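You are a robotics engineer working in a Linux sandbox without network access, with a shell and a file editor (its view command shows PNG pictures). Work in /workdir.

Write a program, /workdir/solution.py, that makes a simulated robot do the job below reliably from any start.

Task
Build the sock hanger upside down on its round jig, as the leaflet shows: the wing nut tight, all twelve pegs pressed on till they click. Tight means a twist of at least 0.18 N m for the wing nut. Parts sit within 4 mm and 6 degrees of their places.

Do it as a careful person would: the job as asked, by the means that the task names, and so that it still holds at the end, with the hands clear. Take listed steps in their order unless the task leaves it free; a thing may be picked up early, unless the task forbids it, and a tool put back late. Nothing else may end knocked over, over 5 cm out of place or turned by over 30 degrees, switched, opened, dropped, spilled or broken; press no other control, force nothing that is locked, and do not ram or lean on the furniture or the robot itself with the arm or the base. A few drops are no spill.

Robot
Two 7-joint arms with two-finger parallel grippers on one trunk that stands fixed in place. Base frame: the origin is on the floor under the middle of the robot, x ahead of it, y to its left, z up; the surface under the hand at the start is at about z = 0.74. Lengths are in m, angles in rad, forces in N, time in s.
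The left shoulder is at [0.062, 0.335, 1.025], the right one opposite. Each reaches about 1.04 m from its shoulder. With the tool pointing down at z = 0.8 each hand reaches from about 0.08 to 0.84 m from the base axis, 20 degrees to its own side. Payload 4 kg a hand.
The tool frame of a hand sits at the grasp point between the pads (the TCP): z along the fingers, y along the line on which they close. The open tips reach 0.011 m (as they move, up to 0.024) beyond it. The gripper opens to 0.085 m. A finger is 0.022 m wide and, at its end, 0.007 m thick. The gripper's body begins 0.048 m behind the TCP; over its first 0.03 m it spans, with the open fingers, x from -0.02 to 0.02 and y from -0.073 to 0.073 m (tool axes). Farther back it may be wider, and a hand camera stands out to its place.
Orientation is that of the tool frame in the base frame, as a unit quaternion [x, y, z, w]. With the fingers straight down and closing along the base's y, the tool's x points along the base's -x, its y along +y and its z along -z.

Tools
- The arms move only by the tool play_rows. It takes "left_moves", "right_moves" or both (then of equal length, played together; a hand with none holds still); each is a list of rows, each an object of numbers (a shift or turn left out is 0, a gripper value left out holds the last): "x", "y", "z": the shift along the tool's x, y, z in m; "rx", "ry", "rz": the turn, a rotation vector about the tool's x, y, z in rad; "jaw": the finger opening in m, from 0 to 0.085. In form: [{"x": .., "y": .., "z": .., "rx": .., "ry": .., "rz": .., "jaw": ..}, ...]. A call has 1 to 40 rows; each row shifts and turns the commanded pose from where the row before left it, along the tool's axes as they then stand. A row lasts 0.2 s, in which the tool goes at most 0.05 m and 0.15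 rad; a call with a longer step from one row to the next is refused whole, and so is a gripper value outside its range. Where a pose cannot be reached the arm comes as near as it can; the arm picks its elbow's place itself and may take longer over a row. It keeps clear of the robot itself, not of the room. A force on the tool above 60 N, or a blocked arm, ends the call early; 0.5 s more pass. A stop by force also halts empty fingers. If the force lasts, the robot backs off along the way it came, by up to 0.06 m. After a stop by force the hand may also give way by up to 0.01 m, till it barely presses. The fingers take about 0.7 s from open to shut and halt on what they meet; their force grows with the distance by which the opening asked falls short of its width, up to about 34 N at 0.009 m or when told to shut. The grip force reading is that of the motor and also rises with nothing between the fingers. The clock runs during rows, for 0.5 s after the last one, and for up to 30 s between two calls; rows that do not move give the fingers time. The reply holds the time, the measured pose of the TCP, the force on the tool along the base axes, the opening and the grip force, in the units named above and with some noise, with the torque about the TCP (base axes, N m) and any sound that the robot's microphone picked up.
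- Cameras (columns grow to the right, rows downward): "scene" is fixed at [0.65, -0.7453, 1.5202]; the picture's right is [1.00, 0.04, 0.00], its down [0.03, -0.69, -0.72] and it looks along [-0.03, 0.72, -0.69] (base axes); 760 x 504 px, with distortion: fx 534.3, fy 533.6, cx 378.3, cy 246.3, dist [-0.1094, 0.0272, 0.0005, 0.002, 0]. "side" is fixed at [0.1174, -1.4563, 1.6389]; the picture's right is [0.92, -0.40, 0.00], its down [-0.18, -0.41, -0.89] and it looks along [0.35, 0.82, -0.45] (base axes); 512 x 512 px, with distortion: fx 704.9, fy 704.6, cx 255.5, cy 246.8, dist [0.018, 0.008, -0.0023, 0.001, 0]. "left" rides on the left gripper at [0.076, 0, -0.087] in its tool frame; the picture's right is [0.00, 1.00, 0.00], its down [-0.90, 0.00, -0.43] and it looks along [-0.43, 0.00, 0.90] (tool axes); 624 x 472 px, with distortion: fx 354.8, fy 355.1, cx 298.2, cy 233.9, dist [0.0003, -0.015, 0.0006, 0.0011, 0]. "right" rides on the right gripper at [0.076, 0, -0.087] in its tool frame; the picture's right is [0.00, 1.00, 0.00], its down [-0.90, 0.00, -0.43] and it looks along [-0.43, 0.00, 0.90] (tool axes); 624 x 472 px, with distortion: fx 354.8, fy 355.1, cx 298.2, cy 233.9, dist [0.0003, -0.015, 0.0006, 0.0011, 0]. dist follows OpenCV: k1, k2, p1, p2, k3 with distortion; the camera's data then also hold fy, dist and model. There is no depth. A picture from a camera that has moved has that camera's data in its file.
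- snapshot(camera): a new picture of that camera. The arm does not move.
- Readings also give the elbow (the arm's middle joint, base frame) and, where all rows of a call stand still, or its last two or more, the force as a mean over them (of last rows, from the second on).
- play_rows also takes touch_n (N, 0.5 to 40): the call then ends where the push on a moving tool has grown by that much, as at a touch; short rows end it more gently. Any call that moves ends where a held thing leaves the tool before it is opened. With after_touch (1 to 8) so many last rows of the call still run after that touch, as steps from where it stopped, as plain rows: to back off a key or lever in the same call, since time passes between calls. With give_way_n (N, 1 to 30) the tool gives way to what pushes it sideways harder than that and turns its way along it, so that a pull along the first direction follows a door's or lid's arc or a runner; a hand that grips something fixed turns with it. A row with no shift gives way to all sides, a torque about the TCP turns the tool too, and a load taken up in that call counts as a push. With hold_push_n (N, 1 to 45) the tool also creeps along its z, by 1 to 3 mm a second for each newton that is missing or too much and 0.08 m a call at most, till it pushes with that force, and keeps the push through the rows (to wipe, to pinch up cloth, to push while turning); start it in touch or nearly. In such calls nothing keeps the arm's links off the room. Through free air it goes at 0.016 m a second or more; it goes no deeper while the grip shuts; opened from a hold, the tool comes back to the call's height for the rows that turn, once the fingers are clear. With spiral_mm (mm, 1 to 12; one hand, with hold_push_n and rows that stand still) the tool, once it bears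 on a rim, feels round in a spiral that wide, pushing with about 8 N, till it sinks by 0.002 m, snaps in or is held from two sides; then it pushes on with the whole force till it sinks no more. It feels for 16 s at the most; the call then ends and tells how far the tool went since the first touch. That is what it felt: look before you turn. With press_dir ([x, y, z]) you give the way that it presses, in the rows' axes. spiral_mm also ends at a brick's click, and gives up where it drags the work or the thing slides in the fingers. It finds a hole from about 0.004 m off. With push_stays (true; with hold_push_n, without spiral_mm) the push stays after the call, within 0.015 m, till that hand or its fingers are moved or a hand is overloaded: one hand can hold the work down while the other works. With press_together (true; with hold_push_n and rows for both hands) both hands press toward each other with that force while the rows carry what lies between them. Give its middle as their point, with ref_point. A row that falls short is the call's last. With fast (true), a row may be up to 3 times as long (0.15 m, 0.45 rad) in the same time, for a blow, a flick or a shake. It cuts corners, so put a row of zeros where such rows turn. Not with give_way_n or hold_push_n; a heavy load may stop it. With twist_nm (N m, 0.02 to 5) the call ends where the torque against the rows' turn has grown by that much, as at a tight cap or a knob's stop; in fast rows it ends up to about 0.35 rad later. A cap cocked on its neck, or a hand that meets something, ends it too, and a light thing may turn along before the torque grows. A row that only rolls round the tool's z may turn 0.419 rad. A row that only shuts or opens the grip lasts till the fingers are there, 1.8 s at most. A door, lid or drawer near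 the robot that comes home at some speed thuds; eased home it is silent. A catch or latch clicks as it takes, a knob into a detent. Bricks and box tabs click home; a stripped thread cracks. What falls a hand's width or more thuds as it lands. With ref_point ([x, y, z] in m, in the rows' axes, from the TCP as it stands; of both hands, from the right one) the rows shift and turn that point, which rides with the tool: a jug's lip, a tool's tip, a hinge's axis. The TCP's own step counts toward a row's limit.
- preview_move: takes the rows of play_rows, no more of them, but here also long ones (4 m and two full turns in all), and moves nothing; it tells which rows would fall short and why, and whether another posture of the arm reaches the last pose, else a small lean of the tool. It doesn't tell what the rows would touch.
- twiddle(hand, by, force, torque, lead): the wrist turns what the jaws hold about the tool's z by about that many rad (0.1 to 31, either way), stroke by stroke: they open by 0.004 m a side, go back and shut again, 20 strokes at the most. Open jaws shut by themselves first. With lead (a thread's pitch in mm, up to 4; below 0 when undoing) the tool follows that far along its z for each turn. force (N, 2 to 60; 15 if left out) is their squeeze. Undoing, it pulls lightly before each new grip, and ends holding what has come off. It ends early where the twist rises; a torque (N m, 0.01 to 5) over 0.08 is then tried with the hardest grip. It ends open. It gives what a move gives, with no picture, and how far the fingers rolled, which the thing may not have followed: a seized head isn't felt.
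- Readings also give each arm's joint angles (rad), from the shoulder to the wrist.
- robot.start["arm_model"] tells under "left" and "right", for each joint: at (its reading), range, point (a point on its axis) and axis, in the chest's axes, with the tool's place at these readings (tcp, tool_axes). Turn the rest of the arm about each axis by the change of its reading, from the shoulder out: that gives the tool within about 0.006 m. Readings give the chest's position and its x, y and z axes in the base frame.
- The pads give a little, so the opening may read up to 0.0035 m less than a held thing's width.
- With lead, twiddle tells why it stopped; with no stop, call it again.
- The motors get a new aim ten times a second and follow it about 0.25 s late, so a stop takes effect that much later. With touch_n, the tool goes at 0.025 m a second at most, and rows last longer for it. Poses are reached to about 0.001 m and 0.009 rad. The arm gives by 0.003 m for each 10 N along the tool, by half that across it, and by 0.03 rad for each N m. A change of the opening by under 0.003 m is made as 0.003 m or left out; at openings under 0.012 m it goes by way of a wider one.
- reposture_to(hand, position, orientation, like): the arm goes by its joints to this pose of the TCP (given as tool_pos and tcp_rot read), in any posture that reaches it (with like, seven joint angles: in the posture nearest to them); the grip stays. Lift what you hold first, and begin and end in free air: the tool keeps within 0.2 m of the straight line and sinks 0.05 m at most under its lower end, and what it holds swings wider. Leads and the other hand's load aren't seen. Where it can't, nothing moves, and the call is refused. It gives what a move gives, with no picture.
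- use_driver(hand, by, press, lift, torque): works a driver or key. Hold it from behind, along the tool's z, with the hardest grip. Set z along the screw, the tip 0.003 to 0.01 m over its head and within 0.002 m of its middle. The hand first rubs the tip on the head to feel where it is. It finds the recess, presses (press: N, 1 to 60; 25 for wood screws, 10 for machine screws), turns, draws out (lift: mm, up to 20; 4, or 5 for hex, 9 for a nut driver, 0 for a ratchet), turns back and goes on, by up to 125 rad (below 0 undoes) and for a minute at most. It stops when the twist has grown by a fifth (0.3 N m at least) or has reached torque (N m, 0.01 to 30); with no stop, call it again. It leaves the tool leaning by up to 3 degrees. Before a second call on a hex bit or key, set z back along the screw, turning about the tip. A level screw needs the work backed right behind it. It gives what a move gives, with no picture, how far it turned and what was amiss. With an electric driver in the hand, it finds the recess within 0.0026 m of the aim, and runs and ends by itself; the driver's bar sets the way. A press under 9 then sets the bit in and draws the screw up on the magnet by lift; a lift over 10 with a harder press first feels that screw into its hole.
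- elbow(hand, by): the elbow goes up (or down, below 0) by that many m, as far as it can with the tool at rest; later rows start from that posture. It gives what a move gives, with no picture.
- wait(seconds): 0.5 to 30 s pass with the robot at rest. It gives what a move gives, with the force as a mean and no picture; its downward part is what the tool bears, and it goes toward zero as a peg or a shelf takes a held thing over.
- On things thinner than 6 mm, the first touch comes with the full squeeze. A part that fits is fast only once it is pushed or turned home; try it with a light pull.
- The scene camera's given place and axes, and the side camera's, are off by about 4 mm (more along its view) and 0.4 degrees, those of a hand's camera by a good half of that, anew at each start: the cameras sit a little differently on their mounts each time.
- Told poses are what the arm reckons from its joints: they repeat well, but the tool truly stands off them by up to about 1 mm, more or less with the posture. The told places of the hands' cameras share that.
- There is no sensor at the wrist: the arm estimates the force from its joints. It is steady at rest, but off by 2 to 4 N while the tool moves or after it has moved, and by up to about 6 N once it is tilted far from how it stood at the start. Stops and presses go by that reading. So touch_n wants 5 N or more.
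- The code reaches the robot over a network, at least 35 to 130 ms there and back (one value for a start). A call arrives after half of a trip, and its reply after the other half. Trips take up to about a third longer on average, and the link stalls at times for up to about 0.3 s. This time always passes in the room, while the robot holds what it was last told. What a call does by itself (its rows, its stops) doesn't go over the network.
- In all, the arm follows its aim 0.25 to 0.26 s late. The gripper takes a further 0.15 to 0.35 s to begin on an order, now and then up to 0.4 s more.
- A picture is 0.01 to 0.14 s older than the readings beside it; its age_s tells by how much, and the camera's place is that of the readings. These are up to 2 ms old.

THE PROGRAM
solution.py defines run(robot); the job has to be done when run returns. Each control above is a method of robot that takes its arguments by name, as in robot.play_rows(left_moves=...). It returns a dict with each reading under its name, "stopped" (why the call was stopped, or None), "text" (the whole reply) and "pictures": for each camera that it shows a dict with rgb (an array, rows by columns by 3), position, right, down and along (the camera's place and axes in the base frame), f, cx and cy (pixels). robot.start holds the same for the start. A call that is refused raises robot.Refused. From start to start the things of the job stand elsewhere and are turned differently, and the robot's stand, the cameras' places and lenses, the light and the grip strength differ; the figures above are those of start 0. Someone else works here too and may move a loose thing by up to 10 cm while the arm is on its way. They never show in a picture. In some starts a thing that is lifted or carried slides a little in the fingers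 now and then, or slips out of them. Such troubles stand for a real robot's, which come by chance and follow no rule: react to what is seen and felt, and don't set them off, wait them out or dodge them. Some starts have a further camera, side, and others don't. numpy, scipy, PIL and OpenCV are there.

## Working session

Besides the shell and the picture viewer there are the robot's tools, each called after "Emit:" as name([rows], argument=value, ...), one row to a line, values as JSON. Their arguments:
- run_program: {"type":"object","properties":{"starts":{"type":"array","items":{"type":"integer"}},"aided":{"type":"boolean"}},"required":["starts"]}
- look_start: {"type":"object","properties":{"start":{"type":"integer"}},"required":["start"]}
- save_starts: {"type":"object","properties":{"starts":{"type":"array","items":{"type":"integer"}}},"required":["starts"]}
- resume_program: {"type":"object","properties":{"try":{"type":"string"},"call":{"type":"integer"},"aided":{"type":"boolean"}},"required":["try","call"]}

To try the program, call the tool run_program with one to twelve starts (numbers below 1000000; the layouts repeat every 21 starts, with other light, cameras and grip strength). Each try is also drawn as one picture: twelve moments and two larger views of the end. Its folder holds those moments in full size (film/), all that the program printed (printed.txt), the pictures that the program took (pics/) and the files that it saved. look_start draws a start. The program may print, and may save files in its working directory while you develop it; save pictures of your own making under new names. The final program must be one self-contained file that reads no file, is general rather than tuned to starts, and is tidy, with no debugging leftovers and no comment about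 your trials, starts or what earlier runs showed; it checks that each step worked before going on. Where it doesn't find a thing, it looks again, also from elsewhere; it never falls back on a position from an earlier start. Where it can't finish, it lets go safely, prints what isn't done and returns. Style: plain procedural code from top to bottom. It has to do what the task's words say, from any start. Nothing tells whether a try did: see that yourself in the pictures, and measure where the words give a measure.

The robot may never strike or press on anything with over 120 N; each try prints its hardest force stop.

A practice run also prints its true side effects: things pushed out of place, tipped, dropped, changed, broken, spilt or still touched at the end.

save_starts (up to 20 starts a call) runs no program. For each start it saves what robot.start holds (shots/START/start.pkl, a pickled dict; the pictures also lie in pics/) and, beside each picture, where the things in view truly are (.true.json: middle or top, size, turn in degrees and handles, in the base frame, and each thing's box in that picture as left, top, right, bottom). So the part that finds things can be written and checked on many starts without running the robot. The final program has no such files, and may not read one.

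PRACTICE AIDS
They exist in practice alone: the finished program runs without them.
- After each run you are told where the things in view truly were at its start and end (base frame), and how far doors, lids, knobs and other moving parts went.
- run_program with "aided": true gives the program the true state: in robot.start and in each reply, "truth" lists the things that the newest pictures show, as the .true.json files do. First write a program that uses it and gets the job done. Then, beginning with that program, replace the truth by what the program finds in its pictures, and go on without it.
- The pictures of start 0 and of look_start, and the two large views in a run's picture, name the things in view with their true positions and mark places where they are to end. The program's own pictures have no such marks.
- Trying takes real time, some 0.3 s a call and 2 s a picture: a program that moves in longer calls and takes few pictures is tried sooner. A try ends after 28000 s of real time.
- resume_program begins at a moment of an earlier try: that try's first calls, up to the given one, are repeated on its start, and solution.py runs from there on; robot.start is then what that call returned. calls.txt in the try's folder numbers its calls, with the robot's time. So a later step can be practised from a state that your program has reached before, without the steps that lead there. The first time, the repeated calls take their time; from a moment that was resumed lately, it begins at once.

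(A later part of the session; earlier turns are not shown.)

```bash
cd /workdir && ls && wc -l src/*.py && cat build.py && cat src/a_base.py src/b_models.py
```

```text
build.py
dev.py
eng.py
ev.py
fit_hub.py
fit_parts.py
fit_tip.py
hs.py
kin.py
lg.py
lib0.py
lib1.py
mv.py
off.py
ov.py
pics
ps.py
runs
shots
sm.py
solution.py
src
start0
tmp
tools_view.py
  162 src/a_base.py
  142 src/b_models.py
  229 src/c_vision.py
  170 src/d_motion.py
  235 src/e_find.py
  218 src/f_plan.py
  190 src/g_handle.py
  246 src/h_job.py
   89 src/z_debug.py
 1681 total
"""build.py [final] | [job.pkl body.py]"""
import sys,glob,base64,re
src=''.join(open(f).read() for f in sorted(glob.glob('/workdir/src/[a-y]_*.py')))
a=sys.argv[1:]
if a!=['final']:
    src+=open('/workdir/src/z_debug.py').read()
    if a and a[0].endswith('.py'): src+=open(a[0]).read()
    elif a:
        f=glob.glob(a[0])[0]; n=int(re.search(r'job_(\d+)',f).group(1)); print('resume at call',n)
        body=''.join('    '+l for l in open(a[1]))
        import pickle; src+='_MODEL='+repr(pickle.load(open('/workdir/shots/0/start.pkl','rb'))['arm_model'])
        src+=f"\ndef _body(robot):\n    job=_resume(robot,{base64.b64encode(open(f,'rb').read())!r},{n}); left,right=job['left'],job['right']\n{body}\n"
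open('/workdir/solution.py','w').write(src)
compile(src,'solution.py','exec')
"""Builds the sock hanger on its jig: six arms, the cover, the wing nut, then the inner and the outer pegs.

Every part is found in the hand cameras' pictures by fitting its shape to the edges seen there.
Poses are 4 x 4 matrices in the base frame; lengths are in m, except that shapes are drawn in mm.
"""
import functools
import itertools

import cv2
import numpy as np
from scipy.ndimage import minimum_filter1d
from scipy.spatial.transform import Rotation

MM = 0.001
DEG = np.pi / 180
UP = np.array([0.0, 0.0, 1.0])


# ---------------------------------------------------------------- frames

def frame(position=(0, 0, 0), rotvec=(0, 0, 0)):
    pose = np.eye(4)
    pose[:3, :3] = cv2.Rodrigues(np.array(rotvec, float))[0]
    pose[:3, 3] = position
    return pose


def spin(angle):
    return frame(rotvec=(0, 0, angle))


def raised(pose, height):
    return frame(height * UP) @ pose


def inv(pose):
    back = np.eye(4)
    back[:3, :3] = pose[:3, :3].T
    back[:3, 3] = -pose[:3, :3].T @ pose[:3, 3]
    return back


def apply(pose, points):
    return np.asarray(points, float) @ pose[:3, :3].T + pose[:3, 3]


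def rotvec_of(pose):
    return Rotation.from_matrix(pose[:3, :3]).as_rotvec()


def length(vectors):
    return np.linalg.norm(vectors, axis=-1)


def unit(vectors):
    return vectors / np.maximum(length(vectors), 1e-12)[..., None]


def azimuth(vector):
    return np.arctan2(vector[1], vector[0])


def level_way(angle):
    return np.array([np.cos(angle), np.sin(angle), 0.0])


def yaw_of(pose):
    return azimuth(pose[:3, 0])


def is_upright(pose, within=18 * DEG):
    return pose[2, 2] > np.cos(within)


def without(items, item):
    return [other for other in items if other is not item]


def nearest_turn(angle, wanted, period=2 * np.pi):
    return angle + period * np.round((wanted - angle) / period)


# ---------------------------------------------------------------- shapes

def circle(radius, x=0.0, y=0.0, corners=16):
    angles = 2 * np.pi * np.arange(corners) / corners
    return np.stack([x + radius * np.cos(angles), y + radius * np.sin(angles)], 1)


def turned(outline, angle):
    return np.array(outline, float) @ spin(angle)[:2, :2].T


def loop(outline, z):
    return [(x, y, z) for x, y in list(outline) + [outline[0]]]


def prism(outline, low, high, top=None):
    return np.array([loop(outline, low)[:-1], loop(outline if top is None else top, high)[:-1]], float)


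def box(x0, x1, y0, y1, low, high):
    return prism([(x0, y0), (x1, y0), (x1, y1), (x0, y1)], low, high)


def plate(profile, half_thickness, side=1):
    """A flat solid drawn in the x-z plane, mirrored in x where side is -1."""
    return prism(profile, -half_thickness, half_thickness)[..., [0, 2, 1]] * (side, 1, 1)


def shape(solids=(), lines=()):
    """A body made of convex solids (two rings of corners each) and of lines that show on it."""
    corners, edges, sides, planes, starts, marks = [], [], [], [], [], []
    for solid in solids:
        count, first, face = solid.shape[1], len(corners), len(planes)
        low, high = solid * MM
        normals = np.r_[np.cross(np.roll(low, -1, 0) - high, np.roll(high, -1, 0) - low),
                        [np.cross(ring, np.roll(ring, -1, 0)).sum(0) for ring in (low, high)]]
        anchors = np.r_[low, low[:1], high[:1]]
        normals = unit(normals * np.sign(((anchors - solid.mean((0, 1)) * MM) * normals).sum(1))[:, None])
        starts.append(face)
        planes += list(np.c_[normals, -(normals * anchors).sum(1)])
        corners += list(low) + list(high)
        for i in range(count):
            j = (i + 1) % count
            edges += [(first + i, first + j), (first + count + i, first + count + j), (first + j, first + count + j)]
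            sides += [(face + i, face + count), (face + i, face + count + 1), (face + i, face + j)]
    dots = [np.linspace(corners[a], corners[b], int(length(corners[a] - corners[b]) / (6 * MM)) + 2) for a, b in edges]
    dots += [solid.mean((0, 1))[None] * MM for solid in solids]
    for line in lines:
        marks += [(len(corners) + i, len(corners) + i + 1) for i in range(len(line) - 1)]
        corners += list(np.array(line, float) * MM)
    return {"solids": [solid.reshape(-1, 3) * MM for solid in solids], "corners": np.array(corners),
            "edges": np.array(edges, int).reshape(-1, 2), "sides": np.array(sides, int).reshape(-1, 2),
            "planes": np.array(planes).reshape(-1, 4), "starts": np.array(starts, int),
            "marks": np.array(marks, int).reshape(-1, 2),
            "dots": np.unique(np.concatenate(dots + [np.zeros((0, 3))]).round(5), axis=0)}


def first_hit(body, eye, points):
    """Where the rays from the eye to the points first meet the body, as a share of their length."""
    if not body["solids"] or not len(points):
        return np.full(len(points), np.inf)
    normals = body["planes"][:, :3]
    rate = (points - eye) @ normals.T
    share = -(normals @ eye + body["planes"][:, 3]) / np.where(np.abs(rate) < 1e-12, 1e-12, rate)
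    enter = np.maximum.reduceat(np.where(rate <= -1e-12, share, 0), body["starts"], axis=1)
    leave = np.minimum.reduceat(np.where(rate > -1e-12, share, np.inf), body["starts"], axis=1)
    return np.where(enter < leave, enter, np.inf).min(1)


def gap_between(body, pose, other, other_pose, enough=0.02):
    """The free space between two bodies, counted up to enough; below zero where they overlap."""
    gap = enough
    for solid, dots, relative in ((body, other["dots"], inv(pose) @ other_pose),
                                  (other, body["dots"], inv(other_pose) @ pose)):
        dots = apply(relative, dots)
        dots = dots[((dots > solid["corners"].min(0) - enough) & (dots < solid["corners"].max(0) + enough)).all(1)]
        if len(dots):
            heights = dots @ solid["planes"][:, :3].T + solid["planes"][:, 3]
            gap = min(gap, np.maximum.reduceat(heights, solid["starts"], axis=1).min())
    return gap


# ---------------------------------------------------------------- the hanger's parts and the jig

JIG_HEIGHT = 82.5 * MM
JIG_RADIUS = 154 * MM
PIN_RADIUS = 21 * MM
BOLT_TOP = 34.9 * MM
ARM_HEIGHT = 11 * MM
STUD_TOP = 20.2 * MM
STUDS = (63.5 * MM, 116 * MM)
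COVER_HEIGHT = 9.2 * MM
PEG_HEIGHT = 68 * MM
BOARD_HEIGHT = 10.5 * MM


def hub_shape():
    block = [(28.35, -6.8), (37.3, -12.4), (39.4, 0), (37.3, 12.4), (28.35, 6.8)]
    blocks = [turned(block, (30 + 60 * k) * DEG) for k in range(6)]
    pins = circle(PIN_RADIUS / MM, corners=6)
    solids = [prism(outline, 0, 7.46) for outline in blocks]
    solids += [prism(circle(3, *pin, corners=8), 0, 9.9) for pin in pins] + [prism(circle(4), 0, 33.9)]
    lines = [loop(outline, 7.46) for outline in blocks] + [loop(circle(2.13, *pin, corners=12), 10.9) for pin in pins]
    return shape(solids, lines + [loop(circle(3.06, corners=12), 34.9)])


def jig_shape():
    """The round top, with one of its three legs toward the robot."""
    legs = circle(-121, corners=3)
    return shape([prism(circle(JIG_RADIUS / MM, corners=48), -13, 0)]
                 + [prism(circle(14, *leg, corners=8), -79, -13) for leg in legs]
                 + [prism(circle(28, *leg, corners=12), -82.5, -79) for leg in legs])


def arm_shapes():
    """The whole arm; then its top and its two flanks alone, as only the face that is up stands out in a picture."""
    def studs(radius):
        return [prism(circle(radius, x / MM, corners=12), 10.7, 19.9) for x in STUDS]

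    return ([shape([prism(circle(7.05), low, 10.7), box(5.5, 129.7, -6.27, 6.27, low, 10.7), *studs(2.8)], [loop(circle(3.6), 10.3)])
             for low in (0, 10)]
            + [shape([box(-4.5, 129.7, side * 5.5, side * 6.27, 0.2, 10.7), *studs(2.3)]) for side in (1, -1)])


def peg_shape():
    solids = [prism(circle(6.63), 0, 10.5), box(-2, 2, -4.7, 4.7, 10.5, 38)]
    lever = [[(8.6, 13.2), (11, 13.6), (7.4, 38.3), (2, 38.3)], [(0, 38.3), (7.4, 38.3), (7.2, 55.3), (0, 55.3)],
             [(0, 55.3), (7.2, 55.3), (3.7, 66.7), (2.9, 67.9), (0, 64.3)]]
    lips = [[(side * 3.1, -5.3, 67.9), (side * 3.1, 5.3, 67.9)] for side in (-1, 1)]
    return shape(solids + [plate(profile, 5.8, side) for profile in lever for side in (-1, 1)], lips)


def nut_shape():
    wing = [(7, 2.4), (16.2, 5.6), (21.8, 14.1), (20.3, 21.8), (14.1, 21.8), (7, 12.8)]
    solids = [prism(circle(8.1, corners=24), 0, 12.4, circle(8.8, corners=24))]
    return shape(solids + [plate(wing, 2.24, side) for side in (-1, 1)], [loop(circle(4.3), 11.7)])


def cover_shape():
    return shape([prism(circle(26.5, corners=48), 0, 9.2)], [loop(circle(4.5), 8.5)])


def excess(more, less, low, high):
    return np.clip(((more - less) / (more + less + 20) - low) / (high - low), 0, 1)


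def tints(rgb):
    """For each colour of part, a picture that is about 1 higher on such a part than beside it."""
    red, green, blue = np.moveaxis(rgb, 2, 0)
    return {"red": excess(red, green + np.maximum(green - blue, 0), 0.04, 0.28), "blue": excess(blue, red, 0.08, 0.35),
            "yellow": excess(green, blue, 0.15, 0.6), "white": np.log(rgb.min(2) + 10) / 0.4}


def lying(tip, roll):
    return frame(rotvec=(tip * DEG, 0, 0)) @ spin(roll * DEG)


# Of each kind of part: "period" is the turn after which it looks the same, "turns" are the ways in which it may sit
# in its place, and "rests" those in which it may lie about. "grips" are points (mm) to move it by. A fallen one is
# stood up by its "pinch" (point, width) and rights itself from a tilt of "slack" degrees.
ARM_BODY, *ARM_FACES = arm_shapes()
HUB = {"name": "hub", "body": hub_shape(), "tint": None}
HUB_DISC = {"name": "hub", "body": shape([prism(circle(41, corners=48), 0, 6)]), "tint": "blue", "period": 6 * DEG,
            "middle": (0, 0, 3 * MM)}
ARM = {"name": "arm", "count": 6, "body": ARM_BODY, "tint": "white", "middle": (61 * MM, 0, 5.5 * MM),
       "period": 360 * DEG, "turns": [0], "rests": [np.eye(4), lying(90, 0), lying(-90, 0)],
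       "grips": [(48, 0, 6), (84, 0, 6), (63.5, 0, 18)], "pinch": ((63.5, 0, 23), 0.0056), "slack": 35}
COVER = {"name": "cover", "count": 1, "body": cover_shape(), "tint": "blue", "middle": (0, 0, 4.6 * MM),
         "period": 6 * DEG, "turns": range(0, 360, 30), "rests": [np.eye(4)],
         "grips": [(0, 0, 4.6)], "pinch": ((0, 0, 4.6), 0.053), "slack": 40}
NUT = {"name": "wing nut", "count": 1, "body": nut_shape(), "tint": "yellow", "middle": (0, 0, 9 * MM),
       "period": 180 * DEG, "turns": range(0, 360, 15),
       "rests": [np.eye(4), lying(87, 17), lying(87, -17), lying(108, 0), lying(180, 0)],
       "grips": [(0, 0, 7), (20, 0, 18), (-20, 0, 18)], "pinch": ((0, 0, 16), 0.0425), "slack": 12}
PEG = {"name": "peg", "count": 12, "body": peg_shape(), "tint": "red", "middle": (0, 0, 34 * MM),
       "period": 180 * DEG, "turns": [0, 180], "rests": [np.eye(4), lying(91, 0), lying(95, 90)],
       "grips": [(0, 0, 48), (0, 0, 30), (0, 0, 62), (0, 0, 5)], "pinch": ((0, 0, 48), 0.014), "slack": 0}
JIG = jig_shape()
BOARD_PATCH = shape([box(-30, 30, -30, 30, -10.5, -4), prism(circle(2.6, corners=8), -4, 9)])


# ---------------------------------------------------------------- the hands

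OPEN = 0.085
MOUNT = frame((0.0755, 0, -0.0872), (0, -25.5 * DEG, 0)) @ spin(90 * DEG)


def tip_length(opening):
    """How far the finger tips reach beyond the TCP; they swing on links."""
    return np.sqrt(0.05715 ** 2 - (opening / 2 - 0.0055) ** 2) - 0.03275


def finger_solids(opening):
    inner, tip = opening / 2 / MM, tip_length(opening) / MM
    links = [(inner + 3, tip - 38), (inner + 14, tip - 37), (inner + 33, tip - 44), (68, -70), (7, -84)]
    links = np.array([[(side * (14.5 + 0.085 * (tip - 37 - z)), y, z) for y, z in links] for side in (-1, 1)])
    finger = [box(-11, 11, inner, inner + 7, tip - 38, tip), box(-9, 9, inner + 7, inner + 13.5, tip - 40, tip - 6), links]
    palm = plate([(-20, -48), (20, -48), (43, -85), (-43, -85)], 16)[..., [1, 0, 2]]
    return [solid * (1, side, 1) for solid in finger for side in (-1, 1)] + [palm]


@functools.lru_cache(maxsize=None)
def hand_shape(opening):
    camera = plate([(35, -127), (77, -116), (99, -106), (89, -83), (64, -93), (35, -115)], 16)
    return shape(finger_solids(opening) + [camera, box(-20, 20, -68, 68, -100, -70), box(-57, -30, -20, 20, -122, -84),
                                           prism(circle(40, corners=12), -350, -100), box(30, 80, -48, 48, -172, -138)])


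def pads_shape():
    """The edges of the two wide open pads, as the hand's own camera sees them."""
    lines, tip, root = [], 10.8, -26.6
    for side in (-1, 1):
        face, seam, back = side * 42.55, side * 44.05, side * 49.15
        lines += [[(11, back, tip - 3), (11, back, root + 1)], [(11, seam, tip - 3), (11, seam, root + 1)],
                  [(11, back - 0.7 * side, root), (11, seam + 0.7 * side, root)],
                  [(-11, face, tip - 4), (-11, face, root + 1)], [(8, face, tip), (-8, face, tip)],
                  [(-11, face + 0.4 * side, root), (-11, face + 2.5 * side, root)],
                  [(10.5, back - side, tip - 2.8), (10.5, face + side, tip - 2.8)]]
    return shape(lines=lines)


PADS = {"name": "pads", "body": pads_shape(), "tint": None}
```

```bash
cd /workdir && cat src/c_vision.py src/d_motion.py
```

```text
# ---------------------------------------------------------------- fitting shapes to pictures

OUTLINE_BIAS = 0.4  # pixels by which blur and glare may move a whole outline in or out
ALL_WAYS = circle(1, corners=24)[:12]


def make_view(picture, hand):
    told = np.eye(4)
    left, _, right = np.linalg.svd(np.array([picture["right"], picture["down"], picture["along"]]).T)
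    told[:3, :3], told[:3, 3] = left @ right, picture["position"]
    tool = told @ inv(MOUNT)
    rgb = cv2.GaussianBlur(np.asarray(picture["rgb"], np.float32), (0, 0), 0.6)
    return {"rgb": rgb, "tints": tints(rgb), "tool": tool, "camera": tool @ hand["mount error"] @ MOUNT,
            "focal": np.array([picture["f"], picture.get("fy", picture["f"])]), "centre": (picture["cx"], picture["cy"]),
            "dist": picture.get("dist", np.zeros(5)), "fingers": shape(finger_solids(hand["opening"]))}


def project(view, points):
    seen = apply(inv(view["camera"]), points)
    flat = np.clip(seen[..., :2] / np.maximum(seen[..., 2:], 1e-3), -1.6, 1.6)
    x, y = flat[..., 0], flat[..., 1]
    k1, k2, p1, p2, k3 = view["dist"]
    r2 = x * x + y * y
    gain = 1 + r2 * (k1 + r2 * (k2 + r2 * k3))
    return np.stack([x * gain + 2 * p1 * x * y + p2 * (r2 + 2 * x * x),
                     y * gain + p1 * (r2 + 2 * y * y) + 2 * p2 * x * y], -1) * view["focal"] + view["centre"]


def in_picture(view, pixels, border=0):
    return ((pixels > border) & (pixels < np.array(view["rgb"].shape[1::-1]) - 1 - border)).all(-1)


def sample(image, pixels, border=cv2.BORDER_REPLICATE):
    if not pixels.size:
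        return np.zeros(pixels.shape[:-1] + image.shape[2:], np.float32)
    return cv2.remap(image, pixels.astype(np.float32), None, cv2.INTER_LINEAR, borderMode=border)


def visible_edges(view, part, pose, others):
    """Points, 3 pixels apart, on the lines and the outline of a part, with the way across the edge at each."""
    body = ARM_FACES[np.argmax([pose[2, 2], pose[2, 1], -pose[2, 1]])] if part is ARM else part["body"]
    eye = apply(inv(pose), view["camera"][:3, 3])
    facing = body["planes"][:, :3] @ eye + body["planes"][:, 3] > 0
    outline = (facing[body["sides"][:, 0]] != facing[body["sides"][:, 1]]) & (part["tint"] is not None)
    pairs = np.r_[body["edges"][outline], body["marks"]]
    outward = np.r_[body["planes"][body["sides"][outline], :3].sum(1), np.zeros((len(body["marks"]), 3))]
    pixels = project(view, apply(pose, body["corners"]))
    spans = np.minimum(length(pixels[pairs[:, 0]] - pixels[pairs[:, 1]]), 600)
    ends = np.cumsum(spans)
    at = np.arange(1.5, ends[-1], 3.0)
    which = np.searchsorted(ends, at)
    first, last = body["corners"][pairs[which, 0]], body["corners"][pairs[which, 1]]
    points = last + (first - last) * ((ends[which] - at) / spans[which])[:, None]
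    distance = length(points - eye)
    across = unit(np.cross(last - first, points - eye)) * (distance / view["focal"][0])[:, None]
    across *= np.where((across * outward[which]).sum(1) < 0, -1, 1)[:, None]
    on_outline = which < outline.sum()
    free = np.isinf(np.minimum(first_hit(body, eye, points + 0.7 * across), first_hit(body, eye, points + 2.5 * across)))
    keep = np.where(on_outline, free, first_hit(body, eye, points) > 1 - MM / distance)
    for other, other_pose, same_colour in others:
        relative = inv(other_pose) @ pose
        for side in (-3, 3):
            hit = first_hit(other, apply(relative, eye), apply(relative, points[keep] + side * across[keep]))
            keep[keep] = np.isinf(hit) if same_colour else hit > 1 - MM / distance[keep]
    where = project(view, apply(pose, points))
    normal = project(view, apply(pose, points + across)) - where
    along = unit(project(view, apply(pose, points + 1e-4 * unit(last - first))) - where)
    normal = unit(normal - along * (normal * along).sum(1, keepdims=True))
    keep &= in_picture(view, where, 4)
    return {"points": points[keep], "where": where[keep], "normal": normal[keep], "outline": on_outline[keep],
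            "leeway": np.maximum(1, 0.55 * MM * view["focal"][0] / distance[keep])}


def match_edges(view, part, edges, width):
    """For each edge point, the pixel on the picture's edge that goes with it, and how much that counts."""
    steps = np.arange(-width - 2, width + 2.01, 0.5)
    normal = edges["normal"]
    line = edges["where"][:, None] + steps[None, :, None] * normal[:, None]
    profile = sum(sample(view["rgb"], line + k * normal[:, None, ::-1] * (-1, 1)) for k in (-1, 0, 1)) / 3
    slope = length(profile[:, 2:] - profile[:, :-2]) / np.sqrt(profile.mean((1, 2)) / 120 + 0.05)[:, None]
    if part["tint"]:
        tint = np.pad(sample(view["tints"][part["tint"]], line), ((0, 0), (3, 3)), "edge")
        slope *= np.where(edges["outline"][:, None], np.clip((tint[:, :-8] - tint[:, 8:]) / 0.25, 0, 1), 1)
    middle, steps = slope[:, 1:-1], steps[2:-2]
    merit = middle / (middle + 25)
    rows = np.arange(len(normal))
    shifts = np.mgrid[-width:width + 1, -width:width + 1].reshape(2, -1).T
    shifts = shifts[length(shifts) <= width]
    votes = merit[rows, np.round((shifts @ normal.T - steps[0]) * 2).astype(int)].sum(1)
    expected = normal @ shifts[np.argmax(votes * (1 - 0.2 * (length(shifts) / width) ** 2))]
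    merit *= (middle >= slope[:, :-2]) & (middle >= slope[:, 2:])
    merit *= np.exp(-0.5 * ((steps - expected[:, None]) / (1 + width / 3)) ** 2)
    best = merit.argmax(1)
    before, peak, after = (slope[rows, best + k] for k in range(3))
    offset = steps[best] + 0.25 * np.clip((before - after) / np.minimum(before - 2 * peak + after, -1e-6), -1, 1)
    weight = np.where(merit[rows, best] > 0, np.clip((peak - 4) / 12, 0, 1), 0)
    return edges["where"] + offset[:, None] * normal, weight


def fit(sights, poses_for, spread, widths, ways=ALL_WAYS):
    """Sets unknowns, expected within their spread of zero, so that modelled edges meet those in the pictures.

    Each sight is (view, part, bodies that may hide it); poses_for gives each sight's pose for the unknowns.
    Gives the unknowns and, for each sight, the share of its edges that fit (in the worst of the ways) and their number.
    """
    x = np.zeros(len(spread))
    for width in widths:
        found = []
        for (view, part, others), pose in zip(sights, poses_for(x * spread)):
            edges = visible_edges(view, part, pose, others)
            found.append((view, edges, *match_edges(view, part, edges, width)))
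        if not any(len(weight) for *_, weight in found):
            return x * spread, np.zeros(len(sights)), np.zeros(len(sights))

        def misses(unknowns):
            return np.concatenate([((project(view, apply(pose, edges["points"])) - target) * edges["normal"]).sum(1)
                                   for (view, edges, target, _), pose in zip(found, poses_for(unknowns * spread))])

        weight = np.concatenate([weight for *_, weight in found])
        miss = misses(x)
        slopes = np.stack([(misses(x + 0.01 * step) - miss) / 0.01 for step in np.eye(len(x))], 1)
        outlines = np.concatenate([edges["outline"] for _, edges, _, _ in found])
        slopes = np.c_[slopes, OUTLINE_BIAS * outlines]
        trust = weight
        for scale in np.geomspace(width, max(0.35, width / 8), 8):
            change = -np.linalg.solve(slopes.T @ (slopes * trust[:, None]) + np.eye(len(x) + 1),
                                      slopes.T @ (trust * miss) + np.r_[x, 0])
            trust = weight / (1 + ((miss + slopes @ change) / scale) ** 2)
        x = x + change[:-1]
    leeway = np.concatenate([edges["leeway"] for _, edges, _, _ in found])
    counts = np.array([len(weight) for *_, weight in found])
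    good = np.split(weight * (np.abs(miss + slopes @ change) < leeway), np.cumsum(counts)[:-1])
    facing = [(edges["normal"] @ ways.T) ** 2 for _, edges, _, _ in found]
    shares = [((fits @ faces + 1.5 * fits.sum() / (len(fits) + 6)) / (faces.sum(0) + 1.5)).min() for fits, faces in zip(good, facing)]
    return x * spread, np.array(shares), counts


def best_fit(result):
    return result[1]


def locate(views, part, pose, spread, others=(), pivot=None, widths=(10, 6, 3, 2, 2), ways=ALL_WAYS):
    """Refines a part's pose; spread is in mm and degrees about the pivot. Also gives the share of edges that fit."""
    pivot = frame(apply(pose, part.get("middle", (0, 0, 0)))) if pivot is None else pivot

    def poses_for(x):
        return [pivot @ frame(x[:3] * MM, x[3:] * DEG) @ inv(pivot) @ pose] * len(views)

    sights = [(view, part, [(view["fingers"], view["tool"], False), *others]) for view in views]
    x, shares, counts = fit(sights, poses_for, np.array(spread, float), widths, ways)
    return poses_for(x)[0], np.average(shares, weights=counts + 1)


# ---------------------------------------------------------------- searching pictures for parts

CELL = 2 * MM


def paint(image, outlines, value):
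    for corners in outlines:
        cv2.fillConvexPoly(image, cv2.convexHull(np.round(corners * 16).astype(np.int32)), value, cv2.LINE_8, 4)
    return image


def footprint(body, pose, size):
    """The body seen from straight above, less its hole, on a grid of 2 * size + 1 cells a side."""
    def cells(points):
        return (apply(pose, points)[:, :2] / CELL + size) * 4 + 1.5

    image = paint(np.zeros((8 * size + 4,) * 2, np.float32), [cells(solid) for solid in body["solids"]], 1)
    if len(body["marks"]) > 2 and is_upright(pose):
        paint(image, [cells(body["corners"][body["marks"][:, 0]])], 0)
    return cv2.resize(image, None, fx=0.25, fy=0.25, interpolation=cv2.INTER_AREA)


def likely_places(view, part, rest, floor, screens):
    """Poses, best first, in which the part's footprint matches its colour; it lies as rest says, on this floor."""
    free = np.ones(view["rgb"].shape[:2], np.float32)
    for body, pose in [(view["fingers"], view["tool"]), *screens]:
        paint(free, [project(view, apply(pose, solid)) for solid in body["solids"]], 0)
    free = cv2.erode(free, np.ones((5, 5), np.uint8))
    eye, axis = view["camera"][:3, 3], view["camera"][:3, 2]
    half = min(0.36, 1.1 * (eye[2] - floor) + 0.04)
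    steps = np.arange(-half, half, CELL)
    grid = np.stack([*np.meshgrid(steps, steps), 0 * np.outer(steps, steps)], -1)
    grid += eye + axis * (floor - eye[2]) / min(axis[2], -0.7) * (1, 1, 0) + UP * (floor - eye[2])
    corners = apply(rest, part["body"]["corners"])
    height = np.ptp(corners[:, 2])
    layers = [project(view, grid + UP * z) for z in np.arange(7 * MM, max(height - 0.015, 8 * MM), 0.02)]
    known = np.min([sample(free, layer, cv2.BORDER_CONSTANT) for layer in layers], 0)
    tint = np.min([sample(view["tints"][part["tint"]], layer) for layer in layers], 0)
    tint -= tint.mean()
    centred = frame(-np.r_[apply(rest, part["middle"])[:2], corners[:, 2].min()]) @ rest
    size = int(length(apply(centred, part["body"]["corners"])[:, :2]).max() / CELL) + 5
    best, best_turn = np.zeros_like(tint), np.zeros_like(tint)
    period = part["period"] if is_upright(rest) else 2 * np.pi
    for turn in np.arange(0, period - 1e-6, 5 * DEG if size > 25 else 15 * DEG):
        inside = footprint(part["body"], spin(turn) @ centred, size)
        window = cv2.dilate(inside, cv2.getStructuringElement(cv2.MORPH_ELLIPSE, (9, 9)))
        count, total, squares, covered, on_part = (
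            cv2.filter2D(image, -1, kernel, borderType=cv2.BORDER_CONSTANT)
            for image, kernel in ((known, window), (known * tint, window), (known * tint * tint, window),
                                  (known, inside), (known * tint, inside)))
        count = np.maximum(count, 1)
        variance = np.maximum(covered - covered ** 2 / count, 1) * (np.abs(squares - total ** 2 / count) + 0.03 * count)
        match = (on_part - covered * total / count) / np.sqrt(variance) * np.clip(covered / inside.sum() / 0.7, 0, 1)
        best_turn = np.where(match > best, turn, best_turn)
        best = np.maximum(best, match)
    peaks = np.argwhere((best == cv2.dilate(best, np.ones((11, 11), np.uint8))) & (best > 0.45))
    return [frame(grid[i, j]) @ spin(best_turn[i, j]) @ centred for i, j in sorted(peaks, key=lambda p: -best[tuple(p)])]


def search(view, part, rest, floor, screens):
    """Poses in which the view may show a whole part of this kind, lying as rest says on this floor."""
    middle, others = frame(part["middle"]), [(body, pose, False) for body, pose in screens]
    if part is ARM:
        tries = [frame((slide, 0, 0)) for slide in (-7 * MM, 0, 7 * MM)]
    elif part is PEG and is_upright(rest):
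        tries = [spin(turn * DEG) for turn in range(0, 180, 30)]
    else:
        tries = [np.eye(4)]
    found = []
    for place in likely_places(view, part, rest, floor, screens)[:20]:
        fits = [locate([view], part, place @ middle @ change @ inv(middle), (3, 3, 0.3, 0.2, 0.2, 10), others,
                       widths=(5, 3, 2, 2)) for change in tries]
        found.append(max(fits, key=best_fit)[0])
    return [pose for pose in found if in_picture(view, project(view, apply(pose, part["body"]["corners"]))).all()]


# ---------------------------------------------------------------- moving a hand

DOWNWARD = np.diag([-1.0, 1.0, -1.0, 1.0])
WRIST = (0, 0, -0.3095)
EASY_REACH, FULL_REACH = 0.724, 0.7315


class Stuck(Exception):
    """The job cannot go on."""


def hand_pose(position, yaw, pitch=0.0):
    """Fingers down, the camera looking along yaw; a positive pitch leans the wrist to the camera's side."""
    return frame(position, (0, 0, yaw)) @ frame(rotvec=(0, -pitch, 0)) @ DOWNWARD


def split(pose):
    """A tool pose as six numbers that blend well: position, lean about x and y, and yaw."""
    lean = unit(np.cross(UP, -pose[:3, 2])) * np.arccos(np.clip(-pose[2, 2], -1, 1))
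    return np.r_[pose[:3, 3], lean[:2], yaw_of(frame(rotvec=-lean) @ pose @ DOWNWARD)]


def join(numbers):
    return frame(numbers[:3], (*numbers[3:5], 0)) @ spin(numbers[5]) @ DOWNWARD


def blend(start, goal, turn=None, step=0.04):
    """Poses from start to goal, a row apart; turn is the change of yaw, the short way if left out."""
    first, last = split(start), split(goal)
    last[5] = nearest_turn(last[5], first[5] + (turn or 0))
    change = last - first
    count = int(max(length(change[:3]) / step, (length(change[3:5]) + abs(change[5])) / 0.14)) + 1
    return [join(first + change * k / count) for k in range(1, count + 1)]


def stretch(hand, pose):
    return length(apply(pose, WRIST) - hand["shoulder"])


def bearing(hand, pose):
    return azimuth(apply(pose, WRIST) - hand["shoulder"])


def outward_lean(hand, pose):
    """The angle by which the wrist leans away from the shoulder; below zero, the fingers point away from it."""
    return np.arcsin(-pose[:3, 2] @ level_way(bearing(hand, pose)))


def within_reach(hand, pose):
    """The pose, drawn level toward the shoulder as far as the arm needs."""
    out = apply(pose, WRIST) - hand["shoulder"]
    spare = np.sqrt(max(FULL_REACH ** 2 - out[2] ** 2, 0.04)) - length(out[:2])
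    return frame(min(spare, 0) * level_way(azimuth(out))) @ pose


def take_readings(job, reply):
    for name in ("left", "right"):
        job[name].update(pose=frame(reply[name + "_tool_pos"], Rotation.from_quat(reply[name + "_tcp_rot"]).as_rotvec()),
                         opening=reply[name + "_opening"], joints=np.array(reply[name + "_joint angles"]),
                         force=np.array(reply[name + "_force"]))
    job["heard"] += "".join(line for line in reply.get("text", "").splitlines() if line.startswith("heard"))
    return reply


def play(job, hand, rows, **options):
    for start in range(0, len(rows), 40):
        reply = take_readings(job, job["robot"].play_rows(**{hand["name"] + "_moves": rows[start:start + 40]}, **options))
        if reply["stopped"]:
            break
    return reply


def rows_through(start, poses, step=0.045):
    rows = []
    for goal in poses:
        for pose in blend(start, goal, step=step):
            change = inv(start) @ pose
            rows.append(dict(zip(("x", "y", "z", "rx", "ry", "rz"), np.r_[change[:3, 3], rotvec_of(change)].tolist())))
            start = pose
    return rows


def move(job, hand, *poses, jaw=None, step=0.045, **options):
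    """Takes the tool through the poses and lets it come to rest."""
    rows = rows_through(hand["pose"], poses, step) + [{"x": 0.0}] * 2
    if jaw is not None:
        rows[0]["jaw"] = jaw
    return play(job, hand, rows, **options)


def set_jaw(job, hand, opening):
    return play(job, hand, [{"jaw": opening}])


def wound_yaw(hand):
    """The tool's yaw, with whole turns counted as the last joint is wound."""
    return nearest_turn(split(hand["pose"])[5], bearing(hand, hand["pose"]) + np.pi + hand["roll sense"] * hand["joints"][6])


def roll(job, hand, angle, step=0.4, **options):
    """Turns the tool about its own axis, clockwise as seen from above."""
    count = int(abs(angle) / step) + 1
    return play(job, hand, [{"rz": angle / count}] * count + [{"x": 0.0}], **options)


def carry_lift(job, pose, load):
    """How far the tool has to rise for the fingers and their load to pass over everything."""
    points = [(x, y, 0.025) for x in (-0.012, 0.012) for y in (-0.05, 0.05)] + [(0.1, 0, -0.08)]
    if load:
        points = np.r_[points, apply(inv(load["grasp"]), load["part"]["body"]["corners"])]
    return max(0.0, job["ceiling"] - apply(pose, points)[:, 2].min())


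def way_across(job, hand, goal):
    """Poses over everything, from above the hand to above the goal, turning the way that the last joint's range allows."""
    turn = nearest_turn(split(goal)[5], bearing(hand, goal) + np.pi) - wound_yaw(hand)
    start, end = (raised(pose, carry_lift(job, pose, hand["load"])) for pose in (hand["pose"], goal))
    return [within_reach(hand, raised(pose, carry_lift(job, pose, hand["load"]))) for pose in [start] + blend(start, end, turn)]


def pose_at(job, hand, joints):
    """The tool's pose at these joint angles."""
    model, pose = hand["model"], frame(job["robot"].start["chest position"])
    for point, axis, change in zip(model["point"], model["axis"], joints - model["at"]):
        pose = pose @ frame(point, change * np.array(axis)) @ inv(frame(point))
    return pose @ frame(model["tcp"], rotvec_of(np.transpose(model["tool_axes"])))


def turn_wrist_back(job, hand):
    """Where the wrist has flipped over, lifts the hand and takes the arm back to its first posture. False if it has not."""
    if hand["joints"][5] > -0.6:
        return False
    move(job, hand, within_reach(hand, raised(hand["pose"], carry_lift(job, hand["pose"], hand["load"]) + 0.05)))
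    for joints in np.linspace(hand["joints"] * (1, 0.7, 1, 1, 1, 1, 0.9), hand["model"]["at"][:6] + [0], 8):
        pose = pose_at(job, hand, joints)
        take_readings(job, job["robot"].reposture_to(hand=hand["name"], position=pose[:3, 3].tolist(), like=joints.tolist(),
                                                     orientation=Rotation.from_matrix(pose[:3, :3]).as_quat().tolist()))
    return True


def travel(job, hand, goal, jaw):
    """Takes the empty hand up, across and down to the goal."""
    move(job, hand, *way_across(job, hand, goal), within_reach(hand, goal), jaw=jaw)
    if turn_wrist_back(job, hand):
        move(job, hand, *way_across(job, hand, goal), within_reach(hand, goal))


def park(job, hand):
    travel(job, hand, hand_pose(hand["shoulder"] * (1, 1.2, 1) + (0.36, 0, 0.03), np.pi), OPEN)


def change_hands(job):
    """Parks the hand that is at work and gives the work to the other one."""
    park(job, job["hand"])
    job["hand"] = job["left"] if job["hand"] is job["right"] else job["right"]


def look(job, hand):
    view = make_view(job["robot"].snapshot(camera=hand["name"])["pictures"][hand["name"]], hand)
    hand["pose"] = view["tool"]
    return view


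def look_from(job, hand, target, distance, swing=0.0, pitch=-22 * DEG, lean=0.0):
    """A picture with the target in the part of the view that the fingers leave free; lean takes it from the side."""
    pose = hand_pose(target, azimuth(hand["shoulder"] - target) + swing, pitch) @ frame(rotvec=(lean, 0, 0))
    travel(job, hand, pose @ frame(-MOUNT[:3, 3] - distance * np.array([-0.24, 0, 0.97])), OPEN)
    return look(job, hand)
```

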